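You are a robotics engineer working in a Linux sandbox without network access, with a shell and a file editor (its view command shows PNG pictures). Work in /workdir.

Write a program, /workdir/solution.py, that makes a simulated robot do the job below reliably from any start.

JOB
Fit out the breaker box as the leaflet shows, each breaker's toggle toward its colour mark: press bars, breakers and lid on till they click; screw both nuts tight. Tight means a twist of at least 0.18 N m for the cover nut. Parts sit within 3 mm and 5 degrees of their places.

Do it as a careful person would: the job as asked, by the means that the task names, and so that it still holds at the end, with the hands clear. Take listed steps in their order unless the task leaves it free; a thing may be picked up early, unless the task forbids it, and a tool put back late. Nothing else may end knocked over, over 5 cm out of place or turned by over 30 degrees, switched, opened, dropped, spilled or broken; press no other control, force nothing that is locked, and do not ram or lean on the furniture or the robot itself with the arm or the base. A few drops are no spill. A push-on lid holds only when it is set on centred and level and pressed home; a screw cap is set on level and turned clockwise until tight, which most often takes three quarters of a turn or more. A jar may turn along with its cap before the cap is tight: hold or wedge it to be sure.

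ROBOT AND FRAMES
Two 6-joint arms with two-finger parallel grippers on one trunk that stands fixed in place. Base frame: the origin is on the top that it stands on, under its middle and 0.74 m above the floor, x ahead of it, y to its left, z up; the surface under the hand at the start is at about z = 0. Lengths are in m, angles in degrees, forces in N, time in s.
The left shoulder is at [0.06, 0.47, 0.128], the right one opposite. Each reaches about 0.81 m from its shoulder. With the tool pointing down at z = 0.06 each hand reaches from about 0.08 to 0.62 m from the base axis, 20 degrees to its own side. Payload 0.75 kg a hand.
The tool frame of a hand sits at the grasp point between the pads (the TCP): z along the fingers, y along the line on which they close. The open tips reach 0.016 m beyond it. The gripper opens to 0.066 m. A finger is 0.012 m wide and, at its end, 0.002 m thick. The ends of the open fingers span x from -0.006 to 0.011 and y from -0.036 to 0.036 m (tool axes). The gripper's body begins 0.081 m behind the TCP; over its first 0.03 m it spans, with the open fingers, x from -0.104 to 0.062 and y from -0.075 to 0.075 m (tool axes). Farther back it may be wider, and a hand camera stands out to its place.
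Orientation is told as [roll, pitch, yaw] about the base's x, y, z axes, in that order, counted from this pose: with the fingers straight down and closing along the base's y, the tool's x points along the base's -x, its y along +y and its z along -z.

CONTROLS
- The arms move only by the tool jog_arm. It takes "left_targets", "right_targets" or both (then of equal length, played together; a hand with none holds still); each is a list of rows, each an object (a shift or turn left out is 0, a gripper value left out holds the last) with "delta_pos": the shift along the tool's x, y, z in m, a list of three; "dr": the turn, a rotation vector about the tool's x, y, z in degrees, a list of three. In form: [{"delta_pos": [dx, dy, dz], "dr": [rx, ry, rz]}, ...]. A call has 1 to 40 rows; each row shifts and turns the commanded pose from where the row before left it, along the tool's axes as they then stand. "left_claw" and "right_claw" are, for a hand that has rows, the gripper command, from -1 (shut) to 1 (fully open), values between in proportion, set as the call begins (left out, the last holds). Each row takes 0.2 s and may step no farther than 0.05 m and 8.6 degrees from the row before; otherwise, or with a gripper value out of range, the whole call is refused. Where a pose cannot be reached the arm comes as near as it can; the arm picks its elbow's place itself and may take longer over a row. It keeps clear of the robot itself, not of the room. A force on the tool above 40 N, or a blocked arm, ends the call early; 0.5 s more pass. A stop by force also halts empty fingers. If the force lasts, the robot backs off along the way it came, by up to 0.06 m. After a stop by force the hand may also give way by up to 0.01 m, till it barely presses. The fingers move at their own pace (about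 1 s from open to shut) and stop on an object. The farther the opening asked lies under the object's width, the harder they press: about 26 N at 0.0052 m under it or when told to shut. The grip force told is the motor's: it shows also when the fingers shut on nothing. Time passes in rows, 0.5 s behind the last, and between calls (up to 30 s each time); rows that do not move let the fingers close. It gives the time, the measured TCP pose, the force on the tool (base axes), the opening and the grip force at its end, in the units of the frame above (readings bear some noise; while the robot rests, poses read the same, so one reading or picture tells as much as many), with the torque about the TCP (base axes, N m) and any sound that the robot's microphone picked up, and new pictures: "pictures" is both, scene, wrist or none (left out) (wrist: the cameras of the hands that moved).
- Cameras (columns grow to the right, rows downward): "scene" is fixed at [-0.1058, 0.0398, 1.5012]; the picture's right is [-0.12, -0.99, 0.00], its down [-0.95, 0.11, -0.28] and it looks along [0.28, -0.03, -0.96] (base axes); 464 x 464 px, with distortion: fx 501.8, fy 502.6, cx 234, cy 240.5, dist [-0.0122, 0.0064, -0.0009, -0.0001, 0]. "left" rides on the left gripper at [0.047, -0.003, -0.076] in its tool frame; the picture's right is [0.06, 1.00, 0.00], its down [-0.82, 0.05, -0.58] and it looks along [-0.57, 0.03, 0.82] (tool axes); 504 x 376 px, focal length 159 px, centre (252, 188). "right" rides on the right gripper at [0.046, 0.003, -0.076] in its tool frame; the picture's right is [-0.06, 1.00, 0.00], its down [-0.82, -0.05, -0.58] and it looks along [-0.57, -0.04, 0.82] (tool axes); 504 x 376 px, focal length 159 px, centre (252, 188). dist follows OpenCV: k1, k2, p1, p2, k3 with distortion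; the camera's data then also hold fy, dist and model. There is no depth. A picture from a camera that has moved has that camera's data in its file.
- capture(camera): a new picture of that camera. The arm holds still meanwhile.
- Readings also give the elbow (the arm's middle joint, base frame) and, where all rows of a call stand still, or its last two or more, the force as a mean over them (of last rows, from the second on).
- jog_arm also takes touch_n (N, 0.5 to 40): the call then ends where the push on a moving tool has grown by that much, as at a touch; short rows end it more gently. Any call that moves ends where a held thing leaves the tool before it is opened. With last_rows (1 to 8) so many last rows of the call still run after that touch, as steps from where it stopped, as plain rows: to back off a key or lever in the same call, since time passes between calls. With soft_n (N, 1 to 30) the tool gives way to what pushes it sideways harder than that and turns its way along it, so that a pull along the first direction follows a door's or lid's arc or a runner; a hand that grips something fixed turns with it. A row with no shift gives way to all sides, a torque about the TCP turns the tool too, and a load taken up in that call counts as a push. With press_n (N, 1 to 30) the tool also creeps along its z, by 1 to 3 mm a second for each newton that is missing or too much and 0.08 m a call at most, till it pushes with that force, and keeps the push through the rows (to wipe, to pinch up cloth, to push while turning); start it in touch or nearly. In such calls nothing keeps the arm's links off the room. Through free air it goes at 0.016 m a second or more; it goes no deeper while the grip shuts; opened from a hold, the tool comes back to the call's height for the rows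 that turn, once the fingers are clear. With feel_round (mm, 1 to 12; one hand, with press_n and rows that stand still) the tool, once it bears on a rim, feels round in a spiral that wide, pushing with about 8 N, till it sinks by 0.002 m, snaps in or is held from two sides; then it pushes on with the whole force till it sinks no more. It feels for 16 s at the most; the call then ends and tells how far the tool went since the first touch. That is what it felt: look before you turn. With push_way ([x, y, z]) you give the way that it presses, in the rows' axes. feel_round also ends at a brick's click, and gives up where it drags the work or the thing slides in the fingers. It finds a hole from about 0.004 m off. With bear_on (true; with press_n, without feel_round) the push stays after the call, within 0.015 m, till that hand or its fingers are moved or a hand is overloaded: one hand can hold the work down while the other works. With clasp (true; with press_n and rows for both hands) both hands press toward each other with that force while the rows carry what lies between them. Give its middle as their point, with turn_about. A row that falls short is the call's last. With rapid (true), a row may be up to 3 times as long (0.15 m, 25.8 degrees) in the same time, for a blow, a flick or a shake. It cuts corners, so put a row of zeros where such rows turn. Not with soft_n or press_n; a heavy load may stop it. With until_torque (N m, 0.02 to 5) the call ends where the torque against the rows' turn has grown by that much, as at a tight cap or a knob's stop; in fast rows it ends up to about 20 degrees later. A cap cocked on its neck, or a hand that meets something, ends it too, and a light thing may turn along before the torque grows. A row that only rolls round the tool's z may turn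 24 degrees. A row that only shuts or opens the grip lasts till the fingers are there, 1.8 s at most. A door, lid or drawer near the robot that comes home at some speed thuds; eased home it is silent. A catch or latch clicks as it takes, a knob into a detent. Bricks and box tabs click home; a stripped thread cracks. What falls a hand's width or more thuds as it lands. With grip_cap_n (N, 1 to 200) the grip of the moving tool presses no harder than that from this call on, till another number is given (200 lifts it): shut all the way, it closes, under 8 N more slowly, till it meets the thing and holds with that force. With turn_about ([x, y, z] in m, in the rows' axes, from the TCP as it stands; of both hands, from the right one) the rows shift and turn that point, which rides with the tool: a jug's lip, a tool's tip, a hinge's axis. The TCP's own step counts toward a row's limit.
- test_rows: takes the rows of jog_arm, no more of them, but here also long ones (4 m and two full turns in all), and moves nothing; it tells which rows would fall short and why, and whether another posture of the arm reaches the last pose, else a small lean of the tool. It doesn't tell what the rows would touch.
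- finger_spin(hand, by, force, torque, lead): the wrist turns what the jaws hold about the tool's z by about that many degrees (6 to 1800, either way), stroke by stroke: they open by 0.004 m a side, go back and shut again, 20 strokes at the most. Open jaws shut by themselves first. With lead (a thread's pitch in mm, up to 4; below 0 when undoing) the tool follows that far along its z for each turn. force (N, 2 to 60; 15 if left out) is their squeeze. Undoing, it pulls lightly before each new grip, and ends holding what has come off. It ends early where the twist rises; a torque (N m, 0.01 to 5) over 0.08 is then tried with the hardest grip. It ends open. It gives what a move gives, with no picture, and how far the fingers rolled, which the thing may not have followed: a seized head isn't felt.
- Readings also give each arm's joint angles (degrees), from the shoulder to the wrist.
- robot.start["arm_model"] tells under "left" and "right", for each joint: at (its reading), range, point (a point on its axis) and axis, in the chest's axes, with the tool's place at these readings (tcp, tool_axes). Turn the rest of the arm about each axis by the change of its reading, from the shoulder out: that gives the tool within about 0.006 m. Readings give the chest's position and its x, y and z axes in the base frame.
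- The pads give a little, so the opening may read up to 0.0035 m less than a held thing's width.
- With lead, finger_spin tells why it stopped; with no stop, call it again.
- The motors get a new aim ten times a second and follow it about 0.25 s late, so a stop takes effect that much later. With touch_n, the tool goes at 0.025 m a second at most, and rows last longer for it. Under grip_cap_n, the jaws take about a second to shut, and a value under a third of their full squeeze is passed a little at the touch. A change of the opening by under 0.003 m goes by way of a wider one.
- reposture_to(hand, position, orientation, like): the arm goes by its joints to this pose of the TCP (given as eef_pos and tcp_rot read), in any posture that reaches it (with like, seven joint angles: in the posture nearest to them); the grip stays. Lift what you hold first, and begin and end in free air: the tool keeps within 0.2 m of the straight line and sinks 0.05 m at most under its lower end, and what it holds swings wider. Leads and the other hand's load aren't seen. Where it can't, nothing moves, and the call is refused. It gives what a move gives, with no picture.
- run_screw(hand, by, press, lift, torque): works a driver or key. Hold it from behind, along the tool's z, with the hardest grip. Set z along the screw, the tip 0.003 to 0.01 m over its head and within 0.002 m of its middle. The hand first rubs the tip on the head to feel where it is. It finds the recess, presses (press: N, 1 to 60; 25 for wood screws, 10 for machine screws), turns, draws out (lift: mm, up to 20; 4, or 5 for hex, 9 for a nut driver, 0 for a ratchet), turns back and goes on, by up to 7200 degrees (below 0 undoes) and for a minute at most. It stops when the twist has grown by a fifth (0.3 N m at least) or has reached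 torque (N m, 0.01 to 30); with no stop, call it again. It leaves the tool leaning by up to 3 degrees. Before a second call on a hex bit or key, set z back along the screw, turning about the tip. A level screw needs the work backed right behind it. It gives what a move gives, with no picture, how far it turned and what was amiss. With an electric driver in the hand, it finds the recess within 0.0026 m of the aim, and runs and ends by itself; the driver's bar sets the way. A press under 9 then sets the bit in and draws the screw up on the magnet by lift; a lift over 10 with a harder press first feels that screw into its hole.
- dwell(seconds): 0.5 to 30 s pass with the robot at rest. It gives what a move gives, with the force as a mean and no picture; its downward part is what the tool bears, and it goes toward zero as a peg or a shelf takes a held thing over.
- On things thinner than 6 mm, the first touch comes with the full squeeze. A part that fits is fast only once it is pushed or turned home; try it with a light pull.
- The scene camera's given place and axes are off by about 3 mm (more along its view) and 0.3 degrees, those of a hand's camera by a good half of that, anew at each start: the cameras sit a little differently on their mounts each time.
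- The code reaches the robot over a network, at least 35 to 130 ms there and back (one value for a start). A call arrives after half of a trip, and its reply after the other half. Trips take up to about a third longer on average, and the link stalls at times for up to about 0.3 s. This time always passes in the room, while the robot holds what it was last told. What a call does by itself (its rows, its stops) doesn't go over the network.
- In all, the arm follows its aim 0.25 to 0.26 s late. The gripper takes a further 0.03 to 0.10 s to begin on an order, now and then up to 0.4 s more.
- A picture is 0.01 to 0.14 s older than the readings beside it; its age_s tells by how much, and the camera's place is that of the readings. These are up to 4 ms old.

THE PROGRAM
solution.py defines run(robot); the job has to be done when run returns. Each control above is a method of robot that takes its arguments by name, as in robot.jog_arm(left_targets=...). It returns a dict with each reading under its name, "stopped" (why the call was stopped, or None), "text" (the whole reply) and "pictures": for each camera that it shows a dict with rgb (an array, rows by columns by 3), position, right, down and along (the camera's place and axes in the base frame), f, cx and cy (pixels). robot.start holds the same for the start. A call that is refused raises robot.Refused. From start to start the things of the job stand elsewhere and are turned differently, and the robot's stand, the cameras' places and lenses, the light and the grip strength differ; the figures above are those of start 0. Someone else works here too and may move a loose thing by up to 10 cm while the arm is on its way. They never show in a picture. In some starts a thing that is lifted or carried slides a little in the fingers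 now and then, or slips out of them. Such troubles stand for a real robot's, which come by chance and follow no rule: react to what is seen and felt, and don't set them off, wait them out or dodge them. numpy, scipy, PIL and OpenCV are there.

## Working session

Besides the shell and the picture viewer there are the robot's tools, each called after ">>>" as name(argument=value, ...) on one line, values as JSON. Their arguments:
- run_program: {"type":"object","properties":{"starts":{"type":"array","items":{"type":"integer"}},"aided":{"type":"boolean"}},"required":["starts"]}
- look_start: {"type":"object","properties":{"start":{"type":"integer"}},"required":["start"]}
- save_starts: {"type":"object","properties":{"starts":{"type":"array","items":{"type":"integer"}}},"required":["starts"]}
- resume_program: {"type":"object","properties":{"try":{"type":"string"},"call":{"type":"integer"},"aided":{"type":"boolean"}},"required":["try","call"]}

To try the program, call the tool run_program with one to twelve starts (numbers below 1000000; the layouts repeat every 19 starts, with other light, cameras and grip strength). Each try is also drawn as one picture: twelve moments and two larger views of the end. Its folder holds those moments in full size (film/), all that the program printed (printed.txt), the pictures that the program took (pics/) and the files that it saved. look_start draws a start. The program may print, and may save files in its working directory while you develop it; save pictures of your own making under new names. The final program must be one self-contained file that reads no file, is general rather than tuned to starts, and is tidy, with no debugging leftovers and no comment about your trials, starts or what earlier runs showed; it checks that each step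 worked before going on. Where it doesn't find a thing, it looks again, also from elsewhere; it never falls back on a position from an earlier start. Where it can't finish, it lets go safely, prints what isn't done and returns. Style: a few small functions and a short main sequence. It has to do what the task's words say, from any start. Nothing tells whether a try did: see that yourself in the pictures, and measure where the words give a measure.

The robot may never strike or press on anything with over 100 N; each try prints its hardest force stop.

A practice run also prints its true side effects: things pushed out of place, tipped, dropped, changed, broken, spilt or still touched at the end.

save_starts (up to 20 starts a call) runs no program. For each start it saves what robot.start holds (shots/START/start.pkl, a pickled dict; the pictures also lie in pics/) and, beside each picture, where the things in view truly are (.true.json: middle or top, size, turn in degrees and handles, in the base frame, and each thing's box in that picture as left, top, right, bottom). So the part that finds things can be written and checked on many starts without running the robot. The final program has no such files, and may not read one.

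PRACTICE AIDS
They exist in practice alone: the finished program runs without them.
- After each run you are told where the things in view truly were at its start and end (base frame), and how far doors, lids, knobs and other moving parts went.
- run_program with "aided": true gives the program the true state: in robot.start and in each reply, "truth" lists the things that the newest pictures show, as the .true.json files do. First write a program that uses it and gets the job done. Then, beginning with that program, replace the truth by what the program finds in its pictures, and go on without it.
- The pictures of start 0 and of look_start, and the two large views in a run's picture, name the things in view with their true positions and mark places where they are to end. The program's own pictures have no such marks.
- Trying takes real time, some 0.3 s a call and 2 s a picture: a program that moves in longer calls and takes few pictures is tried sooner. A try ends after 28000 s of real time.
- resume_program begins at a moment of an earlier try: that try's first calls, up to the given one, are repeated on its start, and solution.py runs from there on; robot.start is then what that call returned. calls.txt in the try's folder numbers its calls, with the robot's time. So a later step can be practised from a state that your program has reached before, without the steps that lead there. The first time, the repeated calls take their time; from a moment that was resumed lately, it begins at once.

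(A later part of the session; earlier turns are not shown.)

View /workdir/v/a.png

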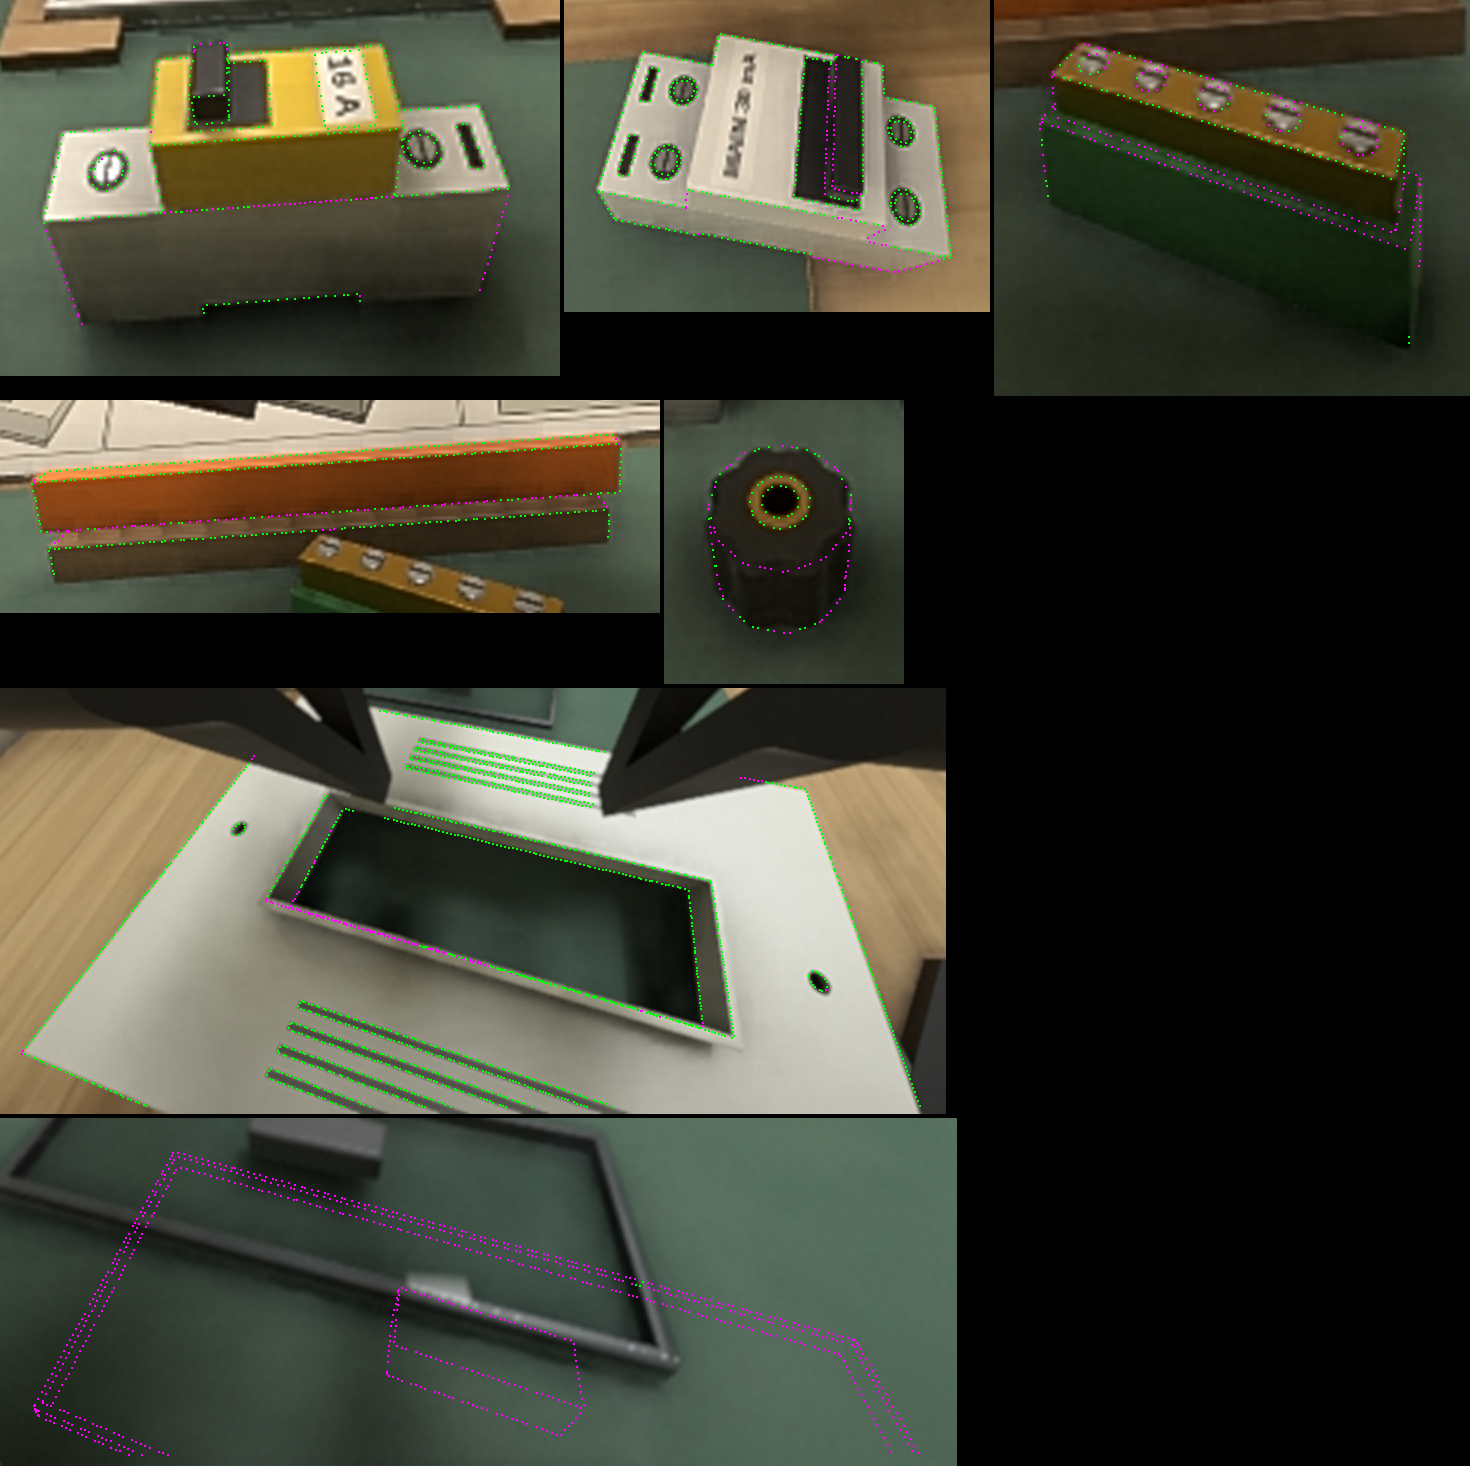

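```bash
cd /workdir && ls -la && wc -l src/*.py *.py && cat src/a_geom.py src/b_solid.py
```

```text
total 104
drwxr-xr-x  8 agent agent 4096 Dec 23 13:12 .
drwxr-xr-x 22 root  root  4096 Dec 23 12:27 ..
-rw-r--r--  1 agent agent 3354 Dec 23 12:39 ba0.py
-rw-r--r--  1 agent agent 2910 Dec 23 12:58 boxposes.pkl
-rw-r--r--  1 agent agent 1299 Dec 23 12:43 dev0.py
-rw-r--r--  1 agent agent 3566 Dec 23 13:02 dv.py
-rw-r--r--  1 agent agent  598 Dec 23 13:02 dv2.py
-rw-r--r--  1 agent agent 3108 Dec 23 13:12 models_dev.py
-rw-r--r--  1 agent agent  996 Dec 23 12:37 mont.py
drwxr-xr-x  2 agent agent 4096 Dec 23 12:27 pics
drwxr-xr-x  8 agent agent 4096 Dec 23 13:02 runs
drwxr-xr-x 21 agent agent 4096 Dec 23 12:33 shots
-rw-r--r--  1 agent agent 2410 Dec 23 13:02 solution.py
drwxr-xr-x  2 agent agent 4096 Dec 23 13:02 src
drwxr-xr-x  3 agent agent 4096 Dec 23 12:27 start0
-rw-r--r--  1 agent agent  873 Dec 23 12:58 t1.py
-rw-r--r--  1 agent agent  653 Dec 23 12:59 t2.py
-rw-r--r--  1 agent agent  921 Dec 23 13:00 t3.py
-rw-r--r--  1 agent agent 1325 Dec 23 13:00 t4.py
-rw-r--r--  1 agent agent  579 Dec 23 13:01 t5.py
-rw-r--r--  1 agent agent  348 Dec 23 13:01 t6.py
-rw-r--r--  1 agent agent  640 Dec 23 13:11 t7.py
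-rw-r--r--  1 agent agent 1654 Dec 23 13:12 t8.py
-rw-r--r--  1 agent agent  945 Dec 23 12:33 tab.py
drwxr-xr-x  2 agent agent 4096 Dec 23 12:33 v
  109 src/a_geom.py
   58 src/b_solid.py
  200 src/c_vision.py
  186 src/e_arm.py
   40 ba0.py
   23 dev0.py
   58 dv.py
    8 dv2.py
   39 models_dev.py
   19 mont.py
   27 solution.py
   14 t1.py
   11 t2.py
   13 t3.py
   15 t4.py
   12 t5.py
    7 t6.py
    7 t7.py
   19 t8.py
   14 tab.py
  879 total
import itertools

import cv2
import numpy as np
from scipy.spatial.transform import Rotation

MM = 0.001
UP = np.array([0.0, 0.0, 1.0])


# ---------------------------------------------------------------- poses (4 x 4 matrices)

def turn(x=0.0, y=0.0, z=0.0):
    """Turn about the fixed x, y and z axes, in that order (degrees)."""
    return pose(Rotation.from_euler("xyz", [x, y, z], degrees=True).as_matrix())


def shift(x=0.0, y=0.0, z=0.0):
    return pose(np.eye(3), [x, y, z])


def pose(axes, origin=(0.0, 0.0, 0.0)):
    T = np.eye(4)
    T[:3, :3], T[:3, 3] = axes, origin
    return T


def inv(T):
    return pose(T[:3, :3].T, -T[:3, :3].T @ T[:3, 3])


def place(T, points):
    return np.asarray(points, float) @ T[:3, :3].T + T[:3, 3]


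def nudged(T, step):
    """T shifted by step[:3] and turned about its own origin by step[3:] (outer axes, radians)."""
    return pose(Rotation.from_rotvec(step[3:]).as_matrix() @ T[:3, :3], T[:3, 3] + step[:3])


def step_between(A, B):
    """The step that nudges A into B."""
    return np.r_[B[:3, 3] - A[:3, 3], Rotation.from_matrix(B[:3, :3] @ A[:3, :3].T).as_rotvec()]


def apart(A, B):
    """Distance (m) and angle (degrees) between two poses."""
    step = step_between(A, B)
    return np.linalg.norm(step[:3]), np.degrees(np.linalg.norm(step[3:]))


def heading(T):
    return np.degrees(np.arctan2(T[1, 0], T[0, 0]))


def raised(T, height):
    return shift(z=height) @ T


def unit(v):
    return v / np.maximum(np.linalg.norm(v, axis=-1, keepdims=True), 1e-12)


DOWN = turn(y=180)  # the tool with its fingers straight down, closing along y


# ---------------------------------------------------------------- arm kinematics

def spin(axis, angle):
    c, s = np.cos(angle), np.sin(angle)
    i, j = (axis + 1) % 3, (axis + 2) % 3
    T = np.eye(4)
    T[i, i], T[i, j], T[j, i], T[j, j] = c, -s, s, c
    return T


UPPER_ARM, FOREARM, HAND = (0.06, 0.3), 0.3, 0.1997
JOINT_AXES = (2, 1, 1, 0, 1, 0)
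LINKS = (shift(), shift(), shift(UPPER_ARM[0], 0, UPPER_ARM[1]), shift(), shift(FOREARM), shift())
FLANGE = shift(HAND) @ turn(y=90)
JOINT_RANGE = np.radians([[-170, -100, -76, -170, -100, -170], [170, 67, 84, 170, 122, 170]])


def chain(shoulder, q):
    """The frames of the six joints and, last, of the tool."""
    T, frames = shift(*shoulder), []
    for link, axis, angle in zip(LINKS, JOINT_AXES, q):
        T = T @ link @ spin(axis, angle)
        frames.append(T)
    return frames + [T @ FLANGE]


def jacobian(shoulder, q):
    frames = chain(shoulder, q)
    axes = np.array([T[:3, axis] for T, axis in zip(frames, JOINT_AXES)])
    levers = frames[-1][:3, 3] - np.array([T[:3, 3] for T in frames[:-1]])
    return np.c_[np.cross(axes, levers), axes].T


def joints_for(shoulder, T):
    """Joint angles for a tool pose; a pose out of reach gives the stretched arm."""
    wrist = T[:3, 3] - HAND * T[:3, 2] - shoulder
    out, upper = np.hypot(*wrist[:2]), np.hypot(*UPPER_ARM)
    span, offset = np.linalg.norm(wrist), np.arctan2(*UPPER_ARM)
    bend = np.arccos(np.clip((span ** 2 - upper ** 2 - FOREARM ** 2) / (2 * upper * FOREARM), -1, 1))
    lead = np.arctan2(FOREARM * np.sin(bend), upper + FOREARM * np.cos(bend))
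    q = [np.arctan2(wrist[1], wrist[0]), np.arctan2(out, wrist[2]) - lead - offset, bend + offset - np.pi / 2]
    R = (spin(2, q[0]) @ spin(1, q[1] + q[2])).T[:3, :3] @ T[:3, :3] @ FLANGE[:3, :3].T
    return np.r_[q, np.arctan2(R[1, 0], -R[2, 0]), np.arccos(np.clip(R[0, 0], -1, 1)), np.arctan2(R[0, 1], R[0, 2])]


# ---------------------------------------------------------------- shapes

WHITE, GREY, DARK, BLACK = (215, 210, 205), (190, 185, 180), (85, 85, 85), (35, 33, 32)
BLUE, RED, YELLOW, GREEN = (60, 100, 160), (175, 50, 55), (225, 185, 55), (45, 115, 45)
BRASS, ORANGE, STEEL = (175, 130, 55), (215, 105, 40), (185, 180, 150)
WOOD, MAT = (190, 150, 100), (80, 110, 85)
SIDE_LIGHT = 0.62


class Solid:
    """A convex upright prism, given in mm: its outline (anticlockwise), bottom, top and colours."""

    def __init__(self, outline, bottom, top, colour, sides=None, frame=np.eye(4)):
        outline, n = np.asarray(outline, float) * MM, len(outline)
        low, high = (np.c_[outline, np.full(n, z * MM)] for z in (bottom, top))
        normals = np.r_[[UP, -UP], unit(np.cross(np.roll(low, -1, 0) - low, UP))]
        edges = [np.stack([high, np.roll(high, -1, 0)], 1)]
        if top - bottom > 0.5:
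            edges += [np.stack([low, np.roll(low, -1, 0)], 1), np.stack([low, high], 1)]
        self.corners, self.edges = place(frame, np.r_[low, high]), place(frame, np.concatenate(edges))
        self.normals = normals @ frame[:3, :3].T
        self.offsets = (self.normals * place(frame, np.r_[high[:1], low[:1], low])).sum(1)
        self.colours = np.array([colour] * 2 + [sides or colour] * n, float)


class Shape:
    def __init__(self, *solids):
        self.solids = solids
        self.edges = np.concatenate([s.edges for s in solids])
        corners = np.concatenate([s.corners for s in solids])
        self.low, self.high = corners.min(0), corners.max(0)


def block(x, y, z, colour, sides=None, frame=np.eye(4)):
    """A cuboid; x, y and z are ranges in mm, a single number being a half width."""
    (x0, x1), (y0, y1), (z0, z1) = (sorted(r) if np.ndim(r) else (-r, r) for r in (x, y, z))
    return Solid([(x0, y0), (x1, y0), (x1, y1), (x0, y1)], z0, z1, colour, sides, frame)


def rod(x, y, radius, z, colour, sides=None):
    angles = np.arange(12) * np.pi / 6
    return Solid(np.c_[x + radius * np.cos(angles), y + radius * np.sin(angles)], *z, colour, sides)


def fence(x, y, half_x, half_y, wall, z, colour, inside=None):
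    """Four walls round the point x, y, with the given outer half sizes."""
    walls = []
    for s in (-1, 1):
        walls += [block((x + s * half_x, x + s * (half_x - wall)), (y - half_y, y + half_y), z, colour),
                  block((x - half_x, x + half_x), (y + s * half_y, y + s * (half_y - wall)), z, colour)]
        walls[-2].colours[4 + s], walls[-1].colours[3 - s] = (inside or colour,) * 2
    return walls


def around(middle, half):
    return middle - half, middle + half
```

```bash
cd /workdir && cat src/c_vision.py
```

```text
# ---------------------------------------------------------------- pictures

class View:
    """One picture with its camera; self.pose maps the camera's axes into the base frame."""

    def __init__(self, picture):
        axes = np.array([picture[k] for k in ("right", "down", "along")], float).T
        self.pose = pose(Rotation.from_matrix(axes).as_matrix(), picture["position"])
        self.focal = np.array([picture["f"], picture.get("fy", picture["f"])], float)
        self.centre = np.array([picture["cx"], picture["cy"]]) - 0.5
        self.rgb = np.asarray(picture["rgb"], np.float32)
        if picture.get("dist") is not None:
            K = np.array([[self.focal[0], 0, self.centre[0]], [0, self.focal[1], self.centre[1]], [0, 0, 1]])
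            self.rgb = cv2.undistort(self.rgb, K, np.asarray(picture["dist"], float))
        self.size = np.array(self.rgb.shape[1::-1])
        self.hidden = np.zeros(self.rgb.shape[:2], np.float32)

    def project(self, points):
        """Pixels and depths of points."""
        local = place(inv(self.pose), points)
        return local[..., :2] / np.maximum(local[..., 2:], 1e-4) * self.focal + self.centre, local[..., 2]

    def rays(self, uv):
        flat = (uv - self.centre) / self.focal
        return np.concatenate([flat, np.ones_like(flat[..., :1])], -1) @ self.pose[:3, :3].T

    def at_height(self, uv, z):
        rays = self.rays(np.asarray(uv, float))
        return self.pose[:3, 3] + rays * (z - self.pose[2, 3]) / np.minimum(rays[..., 2:], -1e-3)

    def inside(self, uv, margin=0):
        return np.all((uv >= margin) & (uv <= self.size - 1 - margin), -1)


def sample(image, uv):
    uv = np.asarray(uv, np.float32)
    return cv2.remap(image, uv[..., 0], uv[..., 1], cv2.INTER_LINEAR, borderMode=cv2.BORDER_REPLICATE)


def cast(view, bodies, uv):
    """Colour, depth and index of the body that each pixel sees; bodies are (shape, pose) pairs."""
    flat = uv.reshape(-1, 2)
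    rays, (u, v) = view.rays(flat), flat.T.copy()
    depth, owner = np.full(len(flat), 9.0), np.full(len(flat), -1)
    colour = np.tile(WOOD, (len(flat), 1)).astype(np.float32)
    for index, (shape, T) in enumerate(bodies):
        eye = place(inv(T), view.pose[:3, 3])
        for solid in shape.solids:
            corners, far = view.project(place(T, solid.corners))
            if far.max() < 0.005:
                continue
            (u0, v0), (u1, v1) = (corners.min(0), corners.max(0)) if far.min() > 0.005 else ((-1e9,) * 2, (1e9,) * 2)
            near = np.flatnonzero((u >= u0) & (u <= u1) & (v >= v0) & (v <= v1))
            if not len(near):
                continue
            normals = solid.normals @ T[:3, :3].T
            slope = normals @ rays[near].T + 1e-12
            reach = (solid.offsets - solid.normals @ eye)[:, None] / slope
            entries = np.where(slope < 0, reach, -9.0)
            entry = entries.max(0)
            hit = (entry < np.where(slope > 0, reach, 9.0).min(0)) & (entry > 0) & (entry < depth[near])
            shaded = solid.colours * (SIDE_LIGHT + (1 - SIDE_LIGHT) * normals[:, 2:])
            depth[near[hit]], owner[near[hit]] = entry[hit], index
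            colour[near[hit]] = shaded[entries[:, hit].argmax(0)]
    shape = uv.shape[:-1]
    return colour.reshape(*shape, 3), depth.reshape(shape), owner.reshape(shape)


# ---------------------------------------------------------------- matching a shape's edges with a picture

STEP, HALF = 0.5, 7  # an edge's profile: its spacing in pixels, and its points on either side
CHANNELS = np.array([[0.5, 0.65, 0.35], [0.75, -0.75, 0.0], [0.3, 0.3, -0.6]], np.float32).T


def edge_points(view, bodies, spacing):
    """Points along the bodies' edges, evenly spread in the picture, with the edges' directions."""
    ends = np.concatenate([place(T, shape.edges) for shape, T in bodies])
    lengths = np.linalg.norm(ends[:, 1] - ends[:, 0], axis=1)
    counts = np.ceil(lengths / MM).astype(int)
    edge = np.repeat(np.arange(len(ends)), counts)
    share = (np.arange(len(edge)) - np.repeat(np.cumsum(counts) - counts, counts) + 0.5) / counts[edge]
    along = (ends[:, 1] - ends[:, 0])[edge]
    points = ends[edge, 0] + share[:, None] * along
    uv, depth = view.project(points)
    tangent = view.project(points + 0.01 * along / counts[edge, None])[0] - uv
    seen = view.inside(uv, 3) & (depth > 0.02)
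    travelled = np.cumsum(100 * np.linalg.norm(tangent, axis=1) * seen) // spacing
    keep = np.flatnonzero(np.diff(travelled, prepend=0) > 0)
    return points[keep], unit(tangent[keep]) @ [[0, 1], [-1, 0]]


def edge_matches(view, bodies, others, reach, scale=1.0, spacing=3.0):
    """For points on the visible edges: how well the picture agrees at each shift across the edge."""
    points, normal = edge_points(view, bodies, spacing * scale)
    if len(points):
        uv, depth = view.project(points)
        colour, seen, _ = cast(view, bodies + others, uv[:, None] + normal[:, None] * [[-0.3], [0.3]])
        keep = (seen.max(1) > depth - 0.7 * MM) & (np.abs(colour[:, 0] - colour[:, 1]).sum(1) > 30)
        keep &= sample(view.hidden, uv[None])[0] == 0
        points, normal = points[keep], normal[keep]
    if len(points) < 4:
        return None
    uv = view.project(points)[0]

    def across(count, step=STEP):
        return uv[:, None] + normal[:, None] * (np.arange(-count, count + 1) * step * scale)[:, None]

    drawn = cast(view, bodies + others, across(2 * HALF + 6, STEP / 2) + normal[:, None] * STEP * scale / 4)[0]
    drawn = cv2.GaussianBlur(drawn @ CHANNELS, (13, 1), 3.0)
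    expected = (drawn[:, 7:-4:2] + drawn[:, 8:-3:2] - drawn[:, 3:-8:2] - drawn[:, 4:-7:2]) / 2
    image = view.rgb if scale == 1 else cv2.GaussianBlur(view.rgb, (0, 0), 0.7 * np.sqrt(scale ** 2 - 1))
    shifts = int(np.ceil(reach / (STEP * scale)))
    line, sideways = across(HALF + shifts + 1), (normal @ [[0, 1], [-1, 0]])[:, None] * scale
    real = sum(sample(image, line + k * sideways) for k in (-1, 0, 1)) @ CHANNELS / 3
    real = real[:, 2:] - real[:, :-2]
    real[sample(view.hidden, line[:, 1:-1]) > 0] = 0
    window = np.hanning(2 * HALF + 3)[1:-1].astype(np.float32)
    slid = np.lib.stride_tricks.sliding_window_view(real, 2 * HALF + 1, axis=1)
    agreement = np.einsum("nsck,nkc->ns", slid, expected * window[:, None])
    energy = np.lib.stride_tricks.sliding_window_view((real ** 2).sum(2), 2 * HALF + 1, axis=1) @ window
    agreement /= np.sqrt((energy + EDGE_NOISE) * ((expected ** 2).sum(2) @ window + 1)[:, None])
    return points, normal / (STEP * scale), np.maximum(agreement, 0) ** 2


EDGE_NOISE = 500.0


def pixel_rates(view, points, normal, origin):
    """How far each point moves across its edge for a shift of its body and a turn about origin."""
    uv, depth = view.project(points)
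    local = np.c_[normal * view.focal, -(normal * (uv - view.centre)).sum(1)] / depth[:, None]
    rates = local @ view.pose[:3, :3].T
    return np.c_[rates, np.cross(points - origin, rates)]


def read_curves(curves, shifts):
    """The curves' values at the shifts (trials by points), zero beyond their ends."""
    padded = np.pad(curves, ((0, 0), (1, 1)))
    return padded[np.arange(len(curves)), np.clip(np.rint(shifts + padded.shape[1] // 2), 0, padded.shape[1] - 1).astype(int)]


def peaks_near(curves, shifts, width):
    """Each curve's best peak near its shift: place and height."""
    middle, rows = curves.shape[1] // 2, np.arange(len(curves))
    offsets = np.arange(1, curves.shape[1] - 1) - middle
    is_peak = (curves[:, 1:-1] >= curves[:, :-2]) & (curves[:, 1:-1] > curves[:, 2:])
    best = (curves[:, 1:-1] * is_peak * np.exp(-0.5 * ((offsets - shifts[:, None]) / width) ** 2)).argmax(1)
    left, top, right = (curves[rows, best + k] for k in range(3))
    return offsets[best] + 0.5 * (right - left) / np.maximum(2 * top - left - right, 1e-6), top * is_peak[rows, best]


def spread(shifts_mm, turns_deg):
    """The covariance of a pose with these standard errors (one number or three for each)."""
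    return np.diag(np.r_[np.ones(3) * shifts_mm * MM, np.radians(np.ones(3) * turns_deg)] ** 2)


def best_step(curves, rates, prior, rng):
    """Search the likely pose steps for the one at which most edges agree with the picture."""
    weight, mean, cov = np.linalg.inv(prior), np.zeros(6), prior
    for width in (3.0, 2.0, 1.5, 1.0, 0.5):
        steps = np.r_[[mean], mean + rng.standard_normal((700, 6)) @ np.linalg.cholesky(cov).T]
        smooth = cv2.GaussianBlur(curves, (13, 1), width)
        merit = read_curves(smooth, steps @ rates.T).mean(1) - 0.002 * ((steps @ weight) * steps).sum(1)
        best = steps[np.argsort(-merit)[:20]]
        mean, cov = best[:4].mean(0), np.cov(best.T) + 0.03 * cov
    return mean


class Fit:
    """The pose of a group of bodies in a picture, found from a guess with covariance prior.

    bodies are (shape, pose in the group's frame); others hide them or lie behind them.
    score is the mean agreement of the visible edges, from 0 to 1."""

    def __init__(self, view, bodies, guess, prior, others=(), passes=((8, 1.0), (3, 1.0), (2, 1.0))):
        self.pose, self.cov, self.score, self.count = guess, prior, 0.0, 0
        self.evidence = np.zeros((6, 6))
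        rng, weight = np.random.default_rng(0), np.linalg.inv(prior)
        for reach, scale in passes:
            found = edge_matches(view, [(s, self.pose @ T) for s, T in bodies], list(others), reach, scale)
            if found is None:
                self.score, self.count = 0.0, 0
                return
            points, normal, curves = found
            rates, gone = pixel_rates(view, points, normal, self.pose[:3, 3]), step_between(guess, self.pose)
            step = best_step(curves, rates, self.cov_to_search(prior, rates, reach / scale), rng) if reach > 3 else np.zeros(6)
            for width in (2.5, 1.8, 1.2, 1.0):
                peak, height = peaks_near(curves, rates @ step, width)
                trust = height ** 2 * np.exp(-0.5 * ((peak - rates @ step) / width) ** 2)
                self.evidence = (rates.T * trust) @ rates / (2.0 + 0.03 * trust.sum())
                pull = rates.T @ (trust * peak) / (2.0 + 0.03 * trust.sum())
                step = np.linalg.solve(self.evidence + weight, pull - weight @ gone)
            self.pose, self.cov = nudged(self.pose, step), np.linalg.inv(self.evidence + weight)
            self.score, self.count = read_curves(curves, (rates @ step)[None]).mean(), len(points)

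    @staticmethod
    def cov_to_search(prior, rates, reach):
        return np.linalg.inv(np.linalg.inv(prior) + rates.T @ rates / len(rates) / (reach / STEP / 1.5) ** 2)
```

```bash
cd /workdir && cat src/e_arm.py
```

```text
# ---------------------------------------------------------------- an arm that learns its own errors

# What is learnt: joint offsets, joint slack, sag of shoulder and elbow, camera mount, place of the base.
OFFSETS, SLACK, SAG, MOUNT, BASE = slice(0, 6), slice(6, 12), slice(12, 14), slice(14, 20), slice(20, 23)
DOUBT = np.r_[np.radians([2, 1.5, 2, 3, 3, 3, .05, .06, .12, .1, .12, .15, .5, .5]),
              [1.3 * MM] * 3, np.radians([.25] * 3), 7 * MM, 7 * MM, 1 * MM]
FINGER = MM * np.array([(11, 0, 14), (0.5, 0, 14), (11, 2.5, 14), (0.5, 2.5, 14), (-21, 7, -62), (-21, 24, -62),
                        (14, 5, -48), (14, 22, -48)])
KNUCKLE = MM * np.array([(x, y, z) for x, z in ((17, -48), (26, -53), (28, -62), (20, -80), (-16, -80), (-16, -62))
                         for y in (7, 28)])
FULL_GAP = 0.066


class Arm:
    """Poses are true tool poses in the frame in which the box is known."""

    def __init__(self, robot, name):
        start = robot.start
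        self.robot, self.name = robot, name
        self.shoulder = np.add(start["arm_model"][name]["point"][1], start["chest position"])
        self.side = np.sign(self.shoulder[1])
        self.errors, self.doubt = np.zeros(len(DOUBT)), np.diag(DOUBT ** 2)
        self.play = np.zeros(6)  # how far each joint's command lies beyond its reading
        self.read(start)
        self.mount = inv(chain(self.shoulder, self.q)[-1]) @ View(start["pictures"][name]).pose

    def read(self, reply):
        self.reply, self.gap = reply, reply[self.name + "_finger_gap"]
        read = shift(*reply[self.name + "_eef_pos"]) @ turn(*reply[self.name + "_tcp_rot"]) @ DOWN
        self.q = joints_for(self.shoulder, read)

    # -- calibration

    @staticmethod
    def joint_errors(q, errors):
        levers = np.array([0.6 * np.sin(q[1] + 0.2) + 0.4 * np.cos(q[1] + q[2]), np.cos(q[1] + q[2])]) - 0.8
        return errors[OFFSETS] + errors[SLACK] + np.r_[0, errors[SAG] * levers, 0, 0, 0]

    def tool(self, errors=None):
        errors = self.errors if errors is None else errors
        return chain(self.shoulder + errors[BASE], self.q + self.joint_errors(self.q, errors))[-1]

    def camera(self, errors=None):
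        errors = self.errors if errors is None else errors
        return self.tool(errors) @ nudged(self.mount, errors[MOUNT])

    def joints(self, T):
        """The readings at which the tool truly is at T."""
        q = joints_for(self.shoulder + self.errors[BASE], T)
        return q - self.joint_errors(q - self.errors[OFFSETS], self.errors)

    def look(self):
        picture = self.reply["pictures"].get(self.name) or self.robot.capture(camera=self.name)["pictures"][self.name]
        return self.aim(View(picture))

    def aim(self, view):
        """Give a picture the camera's pose and blank out the fingers."""
        view.pose, view.hidden = self.camera(), np.zeros_like(view.hidden)
        for side, piece in itertools.product((-1, 1), (FINGER, KNUCKLE)):
            uv, _ = view.project(place(self.tool(), (piece + [0, self.gap / 2, 0]) * [1, side, 1]))
            cv2.fillConvexPoly(view.hidden, cv2.convexHull(uv.clip(-3000, 3000).round().astype(np.int32)), 1)
        view.hidden = cv2.dilate(view.hidden, np.ones((7, 7)))
        return view

    def sight_rates(self, origin):
        """How a fixed frame seems to move, in this camera's picture, for each error of the arm."""
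        camera = self.camera()
        return np.array([step_between(origin, camera @ inv(self.camera(self.errors + d)) @ origin)
                         for d in np.eye(len(DOUBT)) * 1e-5]).T / 1e-5

    def learn(self, rates, step, cov):
        """Kalman update from the posterior (step, cov) of a fit whose prior came from these rates."""
        prior = rates @ self.doubt @ rates.T
        gain = self.doubt @ rates.T @ np.linalg.inv(prior)
        self.errors = self.errors + gain @ step
        self.doubt = self.doubt - gain @ (prior - cov) @ gain.T

    def forget_slack(self, moved):
        kept = np.ones(len(DOUBT))
        kept[SLACK] = np.exp(-np.degrees(np.abs(moved).max()) / 25)
        self.errors = self.errors * kept
        self.doubt = self.doubt * np.outer(kept, kept) + np.diag((1 - kept ** 2) * DOUBT ** 2)

    # -- motion

    def play_limits(self, q):
        """The play at which each joint starts to move backward, and forward, against its friction."""
        radius = np.hypot(*chain(np.zeros(3), q)[4][:2, 3])
        return (np.radians([-0.15, 0.35 - 4.9 * radius, -0.5, -0.15, -0.3, -0.2]),
                np.radians([0.15, 0.15, 0.5, 0.15, 0.25, 0.2]))

    def jog(self, commands, **options):
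        """Send commanded poses, counted from self.command(), as rows; keep track of the play."""
        before, start = self.q, self.command()
        rows = [inv(A) @ B for A, B in zip([start] + commands, commands)]
        if "claw" in options:
            options[self.name + "_claw"] = options.pop("claw")
        options[self.name + "_targets"] = [
            {"delta_pos": D[:3, 3].tolist(), "dr": Rotation.from_matrix(D[:3, :3]).as_rotvec(degrees=True).tolist()}
            for D in rows]
        self.read(self.robot.jog_arm(**options))
        self.play = np.clip(joints_for(self.shoulder, commands[-1]) - self.q, *self.play_limits(self.q))
        self.forget_slack(self.q - before)
        return self.reply

    def command(self):
        return chain(self.shoulder, self.q + self.play)[-1]

    def commands_along(self, poses):
        """Commanded poses that take the tool through these poses, with the joints' play made up for."""
        q, play, commands = self.q, self.play, []
        for T in poses:
            goal = self.joints(T)
            backward, forward = self.play_limits(goal)
            share = np.clip(np.abs(goal - q) / np.radians(0.1), 0, 1)
            q, play = goal, play + share * (np.where(goal > q, forward, backward) - play)
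            commands.append(chain(self.shoulder, q + play)[-1])
        return commands

    def follow(self, poses, rest=0, **options):
        commands = []
        for command in self.commands_along(poses):
            commands += line(commands[-1] if commands else self.command(), command, 0.048, 8.4)
        commands += commands[-1:] * rest
        while len(commands) > 40:
            start = self.command()
            reply = self.jog(commands[:36], **{**options, "pictures": "none"})
            if reply["stopped"]:
                return reply
            commands = line(self.command(), commands[36], 0.048, 8.4) + commands[37:]
        return self.jog(commands, **options)

    def move(self, T, step=0.03, **options):
        return self.follow(line(self.tool(), T, step, 7), **options)

    def settle(self, T, within=0.5 * MM, tries=5):
        """Creep up on T until the readings say that the tool is there."""
        for _ in range(tries):
            distance, angle = apart(self.tool(), T)
            if distance < within and angle < 0.5:
                break
            self.move(T)

    def travel(self, T, height, **options):
        """Up to the given height, across, and down to T."""
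        here = self.tool()
        high = [raised(P, max(0.0, height - P[2, 3])) for P in (here, T)]
        poses = line(here, high[0], 0.025, 7) + self.crossing(*high) + line(high[1], T, 0.025, 7)
        return self.follow([self.within_reach(P) for P in poses[:-1]] + [T], **options)

    def crossing(self, A, B):
        """A straight way from A to B on which the wrist rolls the way that its range allows."""
        ends = []
        for P in (A, B):
            axis = np.cross(-UP, P[:3, 2])
            lean = unit(axis) * np.arccos(np.clip(-P[2, 2], -1, 1))
            yaw = heading(nudged(P, np.r_[0, 0, 0, -lean]) @ inv(DOWN))
            q = np.degrees(self.joints(P))
            ends.append(np.r_[P[:3, 3], lean, yaw + 360 * np.round((q[0] - q[5] - yaw) / 360)])
        change = ends[1] - ends[0]
        count = int(max(np.linalg.norm(change[:3]) / 0.03, np.hypot(np.degrees(np.linalg.norm(change[3:6])), change[6]) / 7)) + 1
        return [nudged(turn(z=e[6]) @ DOWN, e[:6]) for e in np.linspace(*ends, count + 1)[1:]]

    def stretch(self, T):
        return np.linalg.norm(T[:3, 3] - HAND * T[:3, 2] - self.shoulder)

    def within_reach(self, T, limit=0.59):
        """T, leant away from the shoulder as far as it takes to reach it."""
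        axis = unit(np.cross(T[:3, 2], T[:3, 3] - self.shoulder))
        for _ in range(45):
            if self.stretch(T) <= limit:
                break
            T = nudged(T, np.r_[0, 0, 0, np.radians(1) * axis])
        return T

    def grip(self, gap, **options):
        return self.jog([self.command()] * 3, claw=float(np.clip(2 * gap / FULL_GAP - 1, -1, 1)), **options)


def line(A, B, step, angle):
    """Poses from A (left out) to B, no farther apart than step and angle."""
    distance, turned = apart(A, B)
    count = int(max(distance / step, turned / angle)) + 1
    return [nudged(A, step_between(A, B) * (k + 1) / count) for k in range(count)]
```

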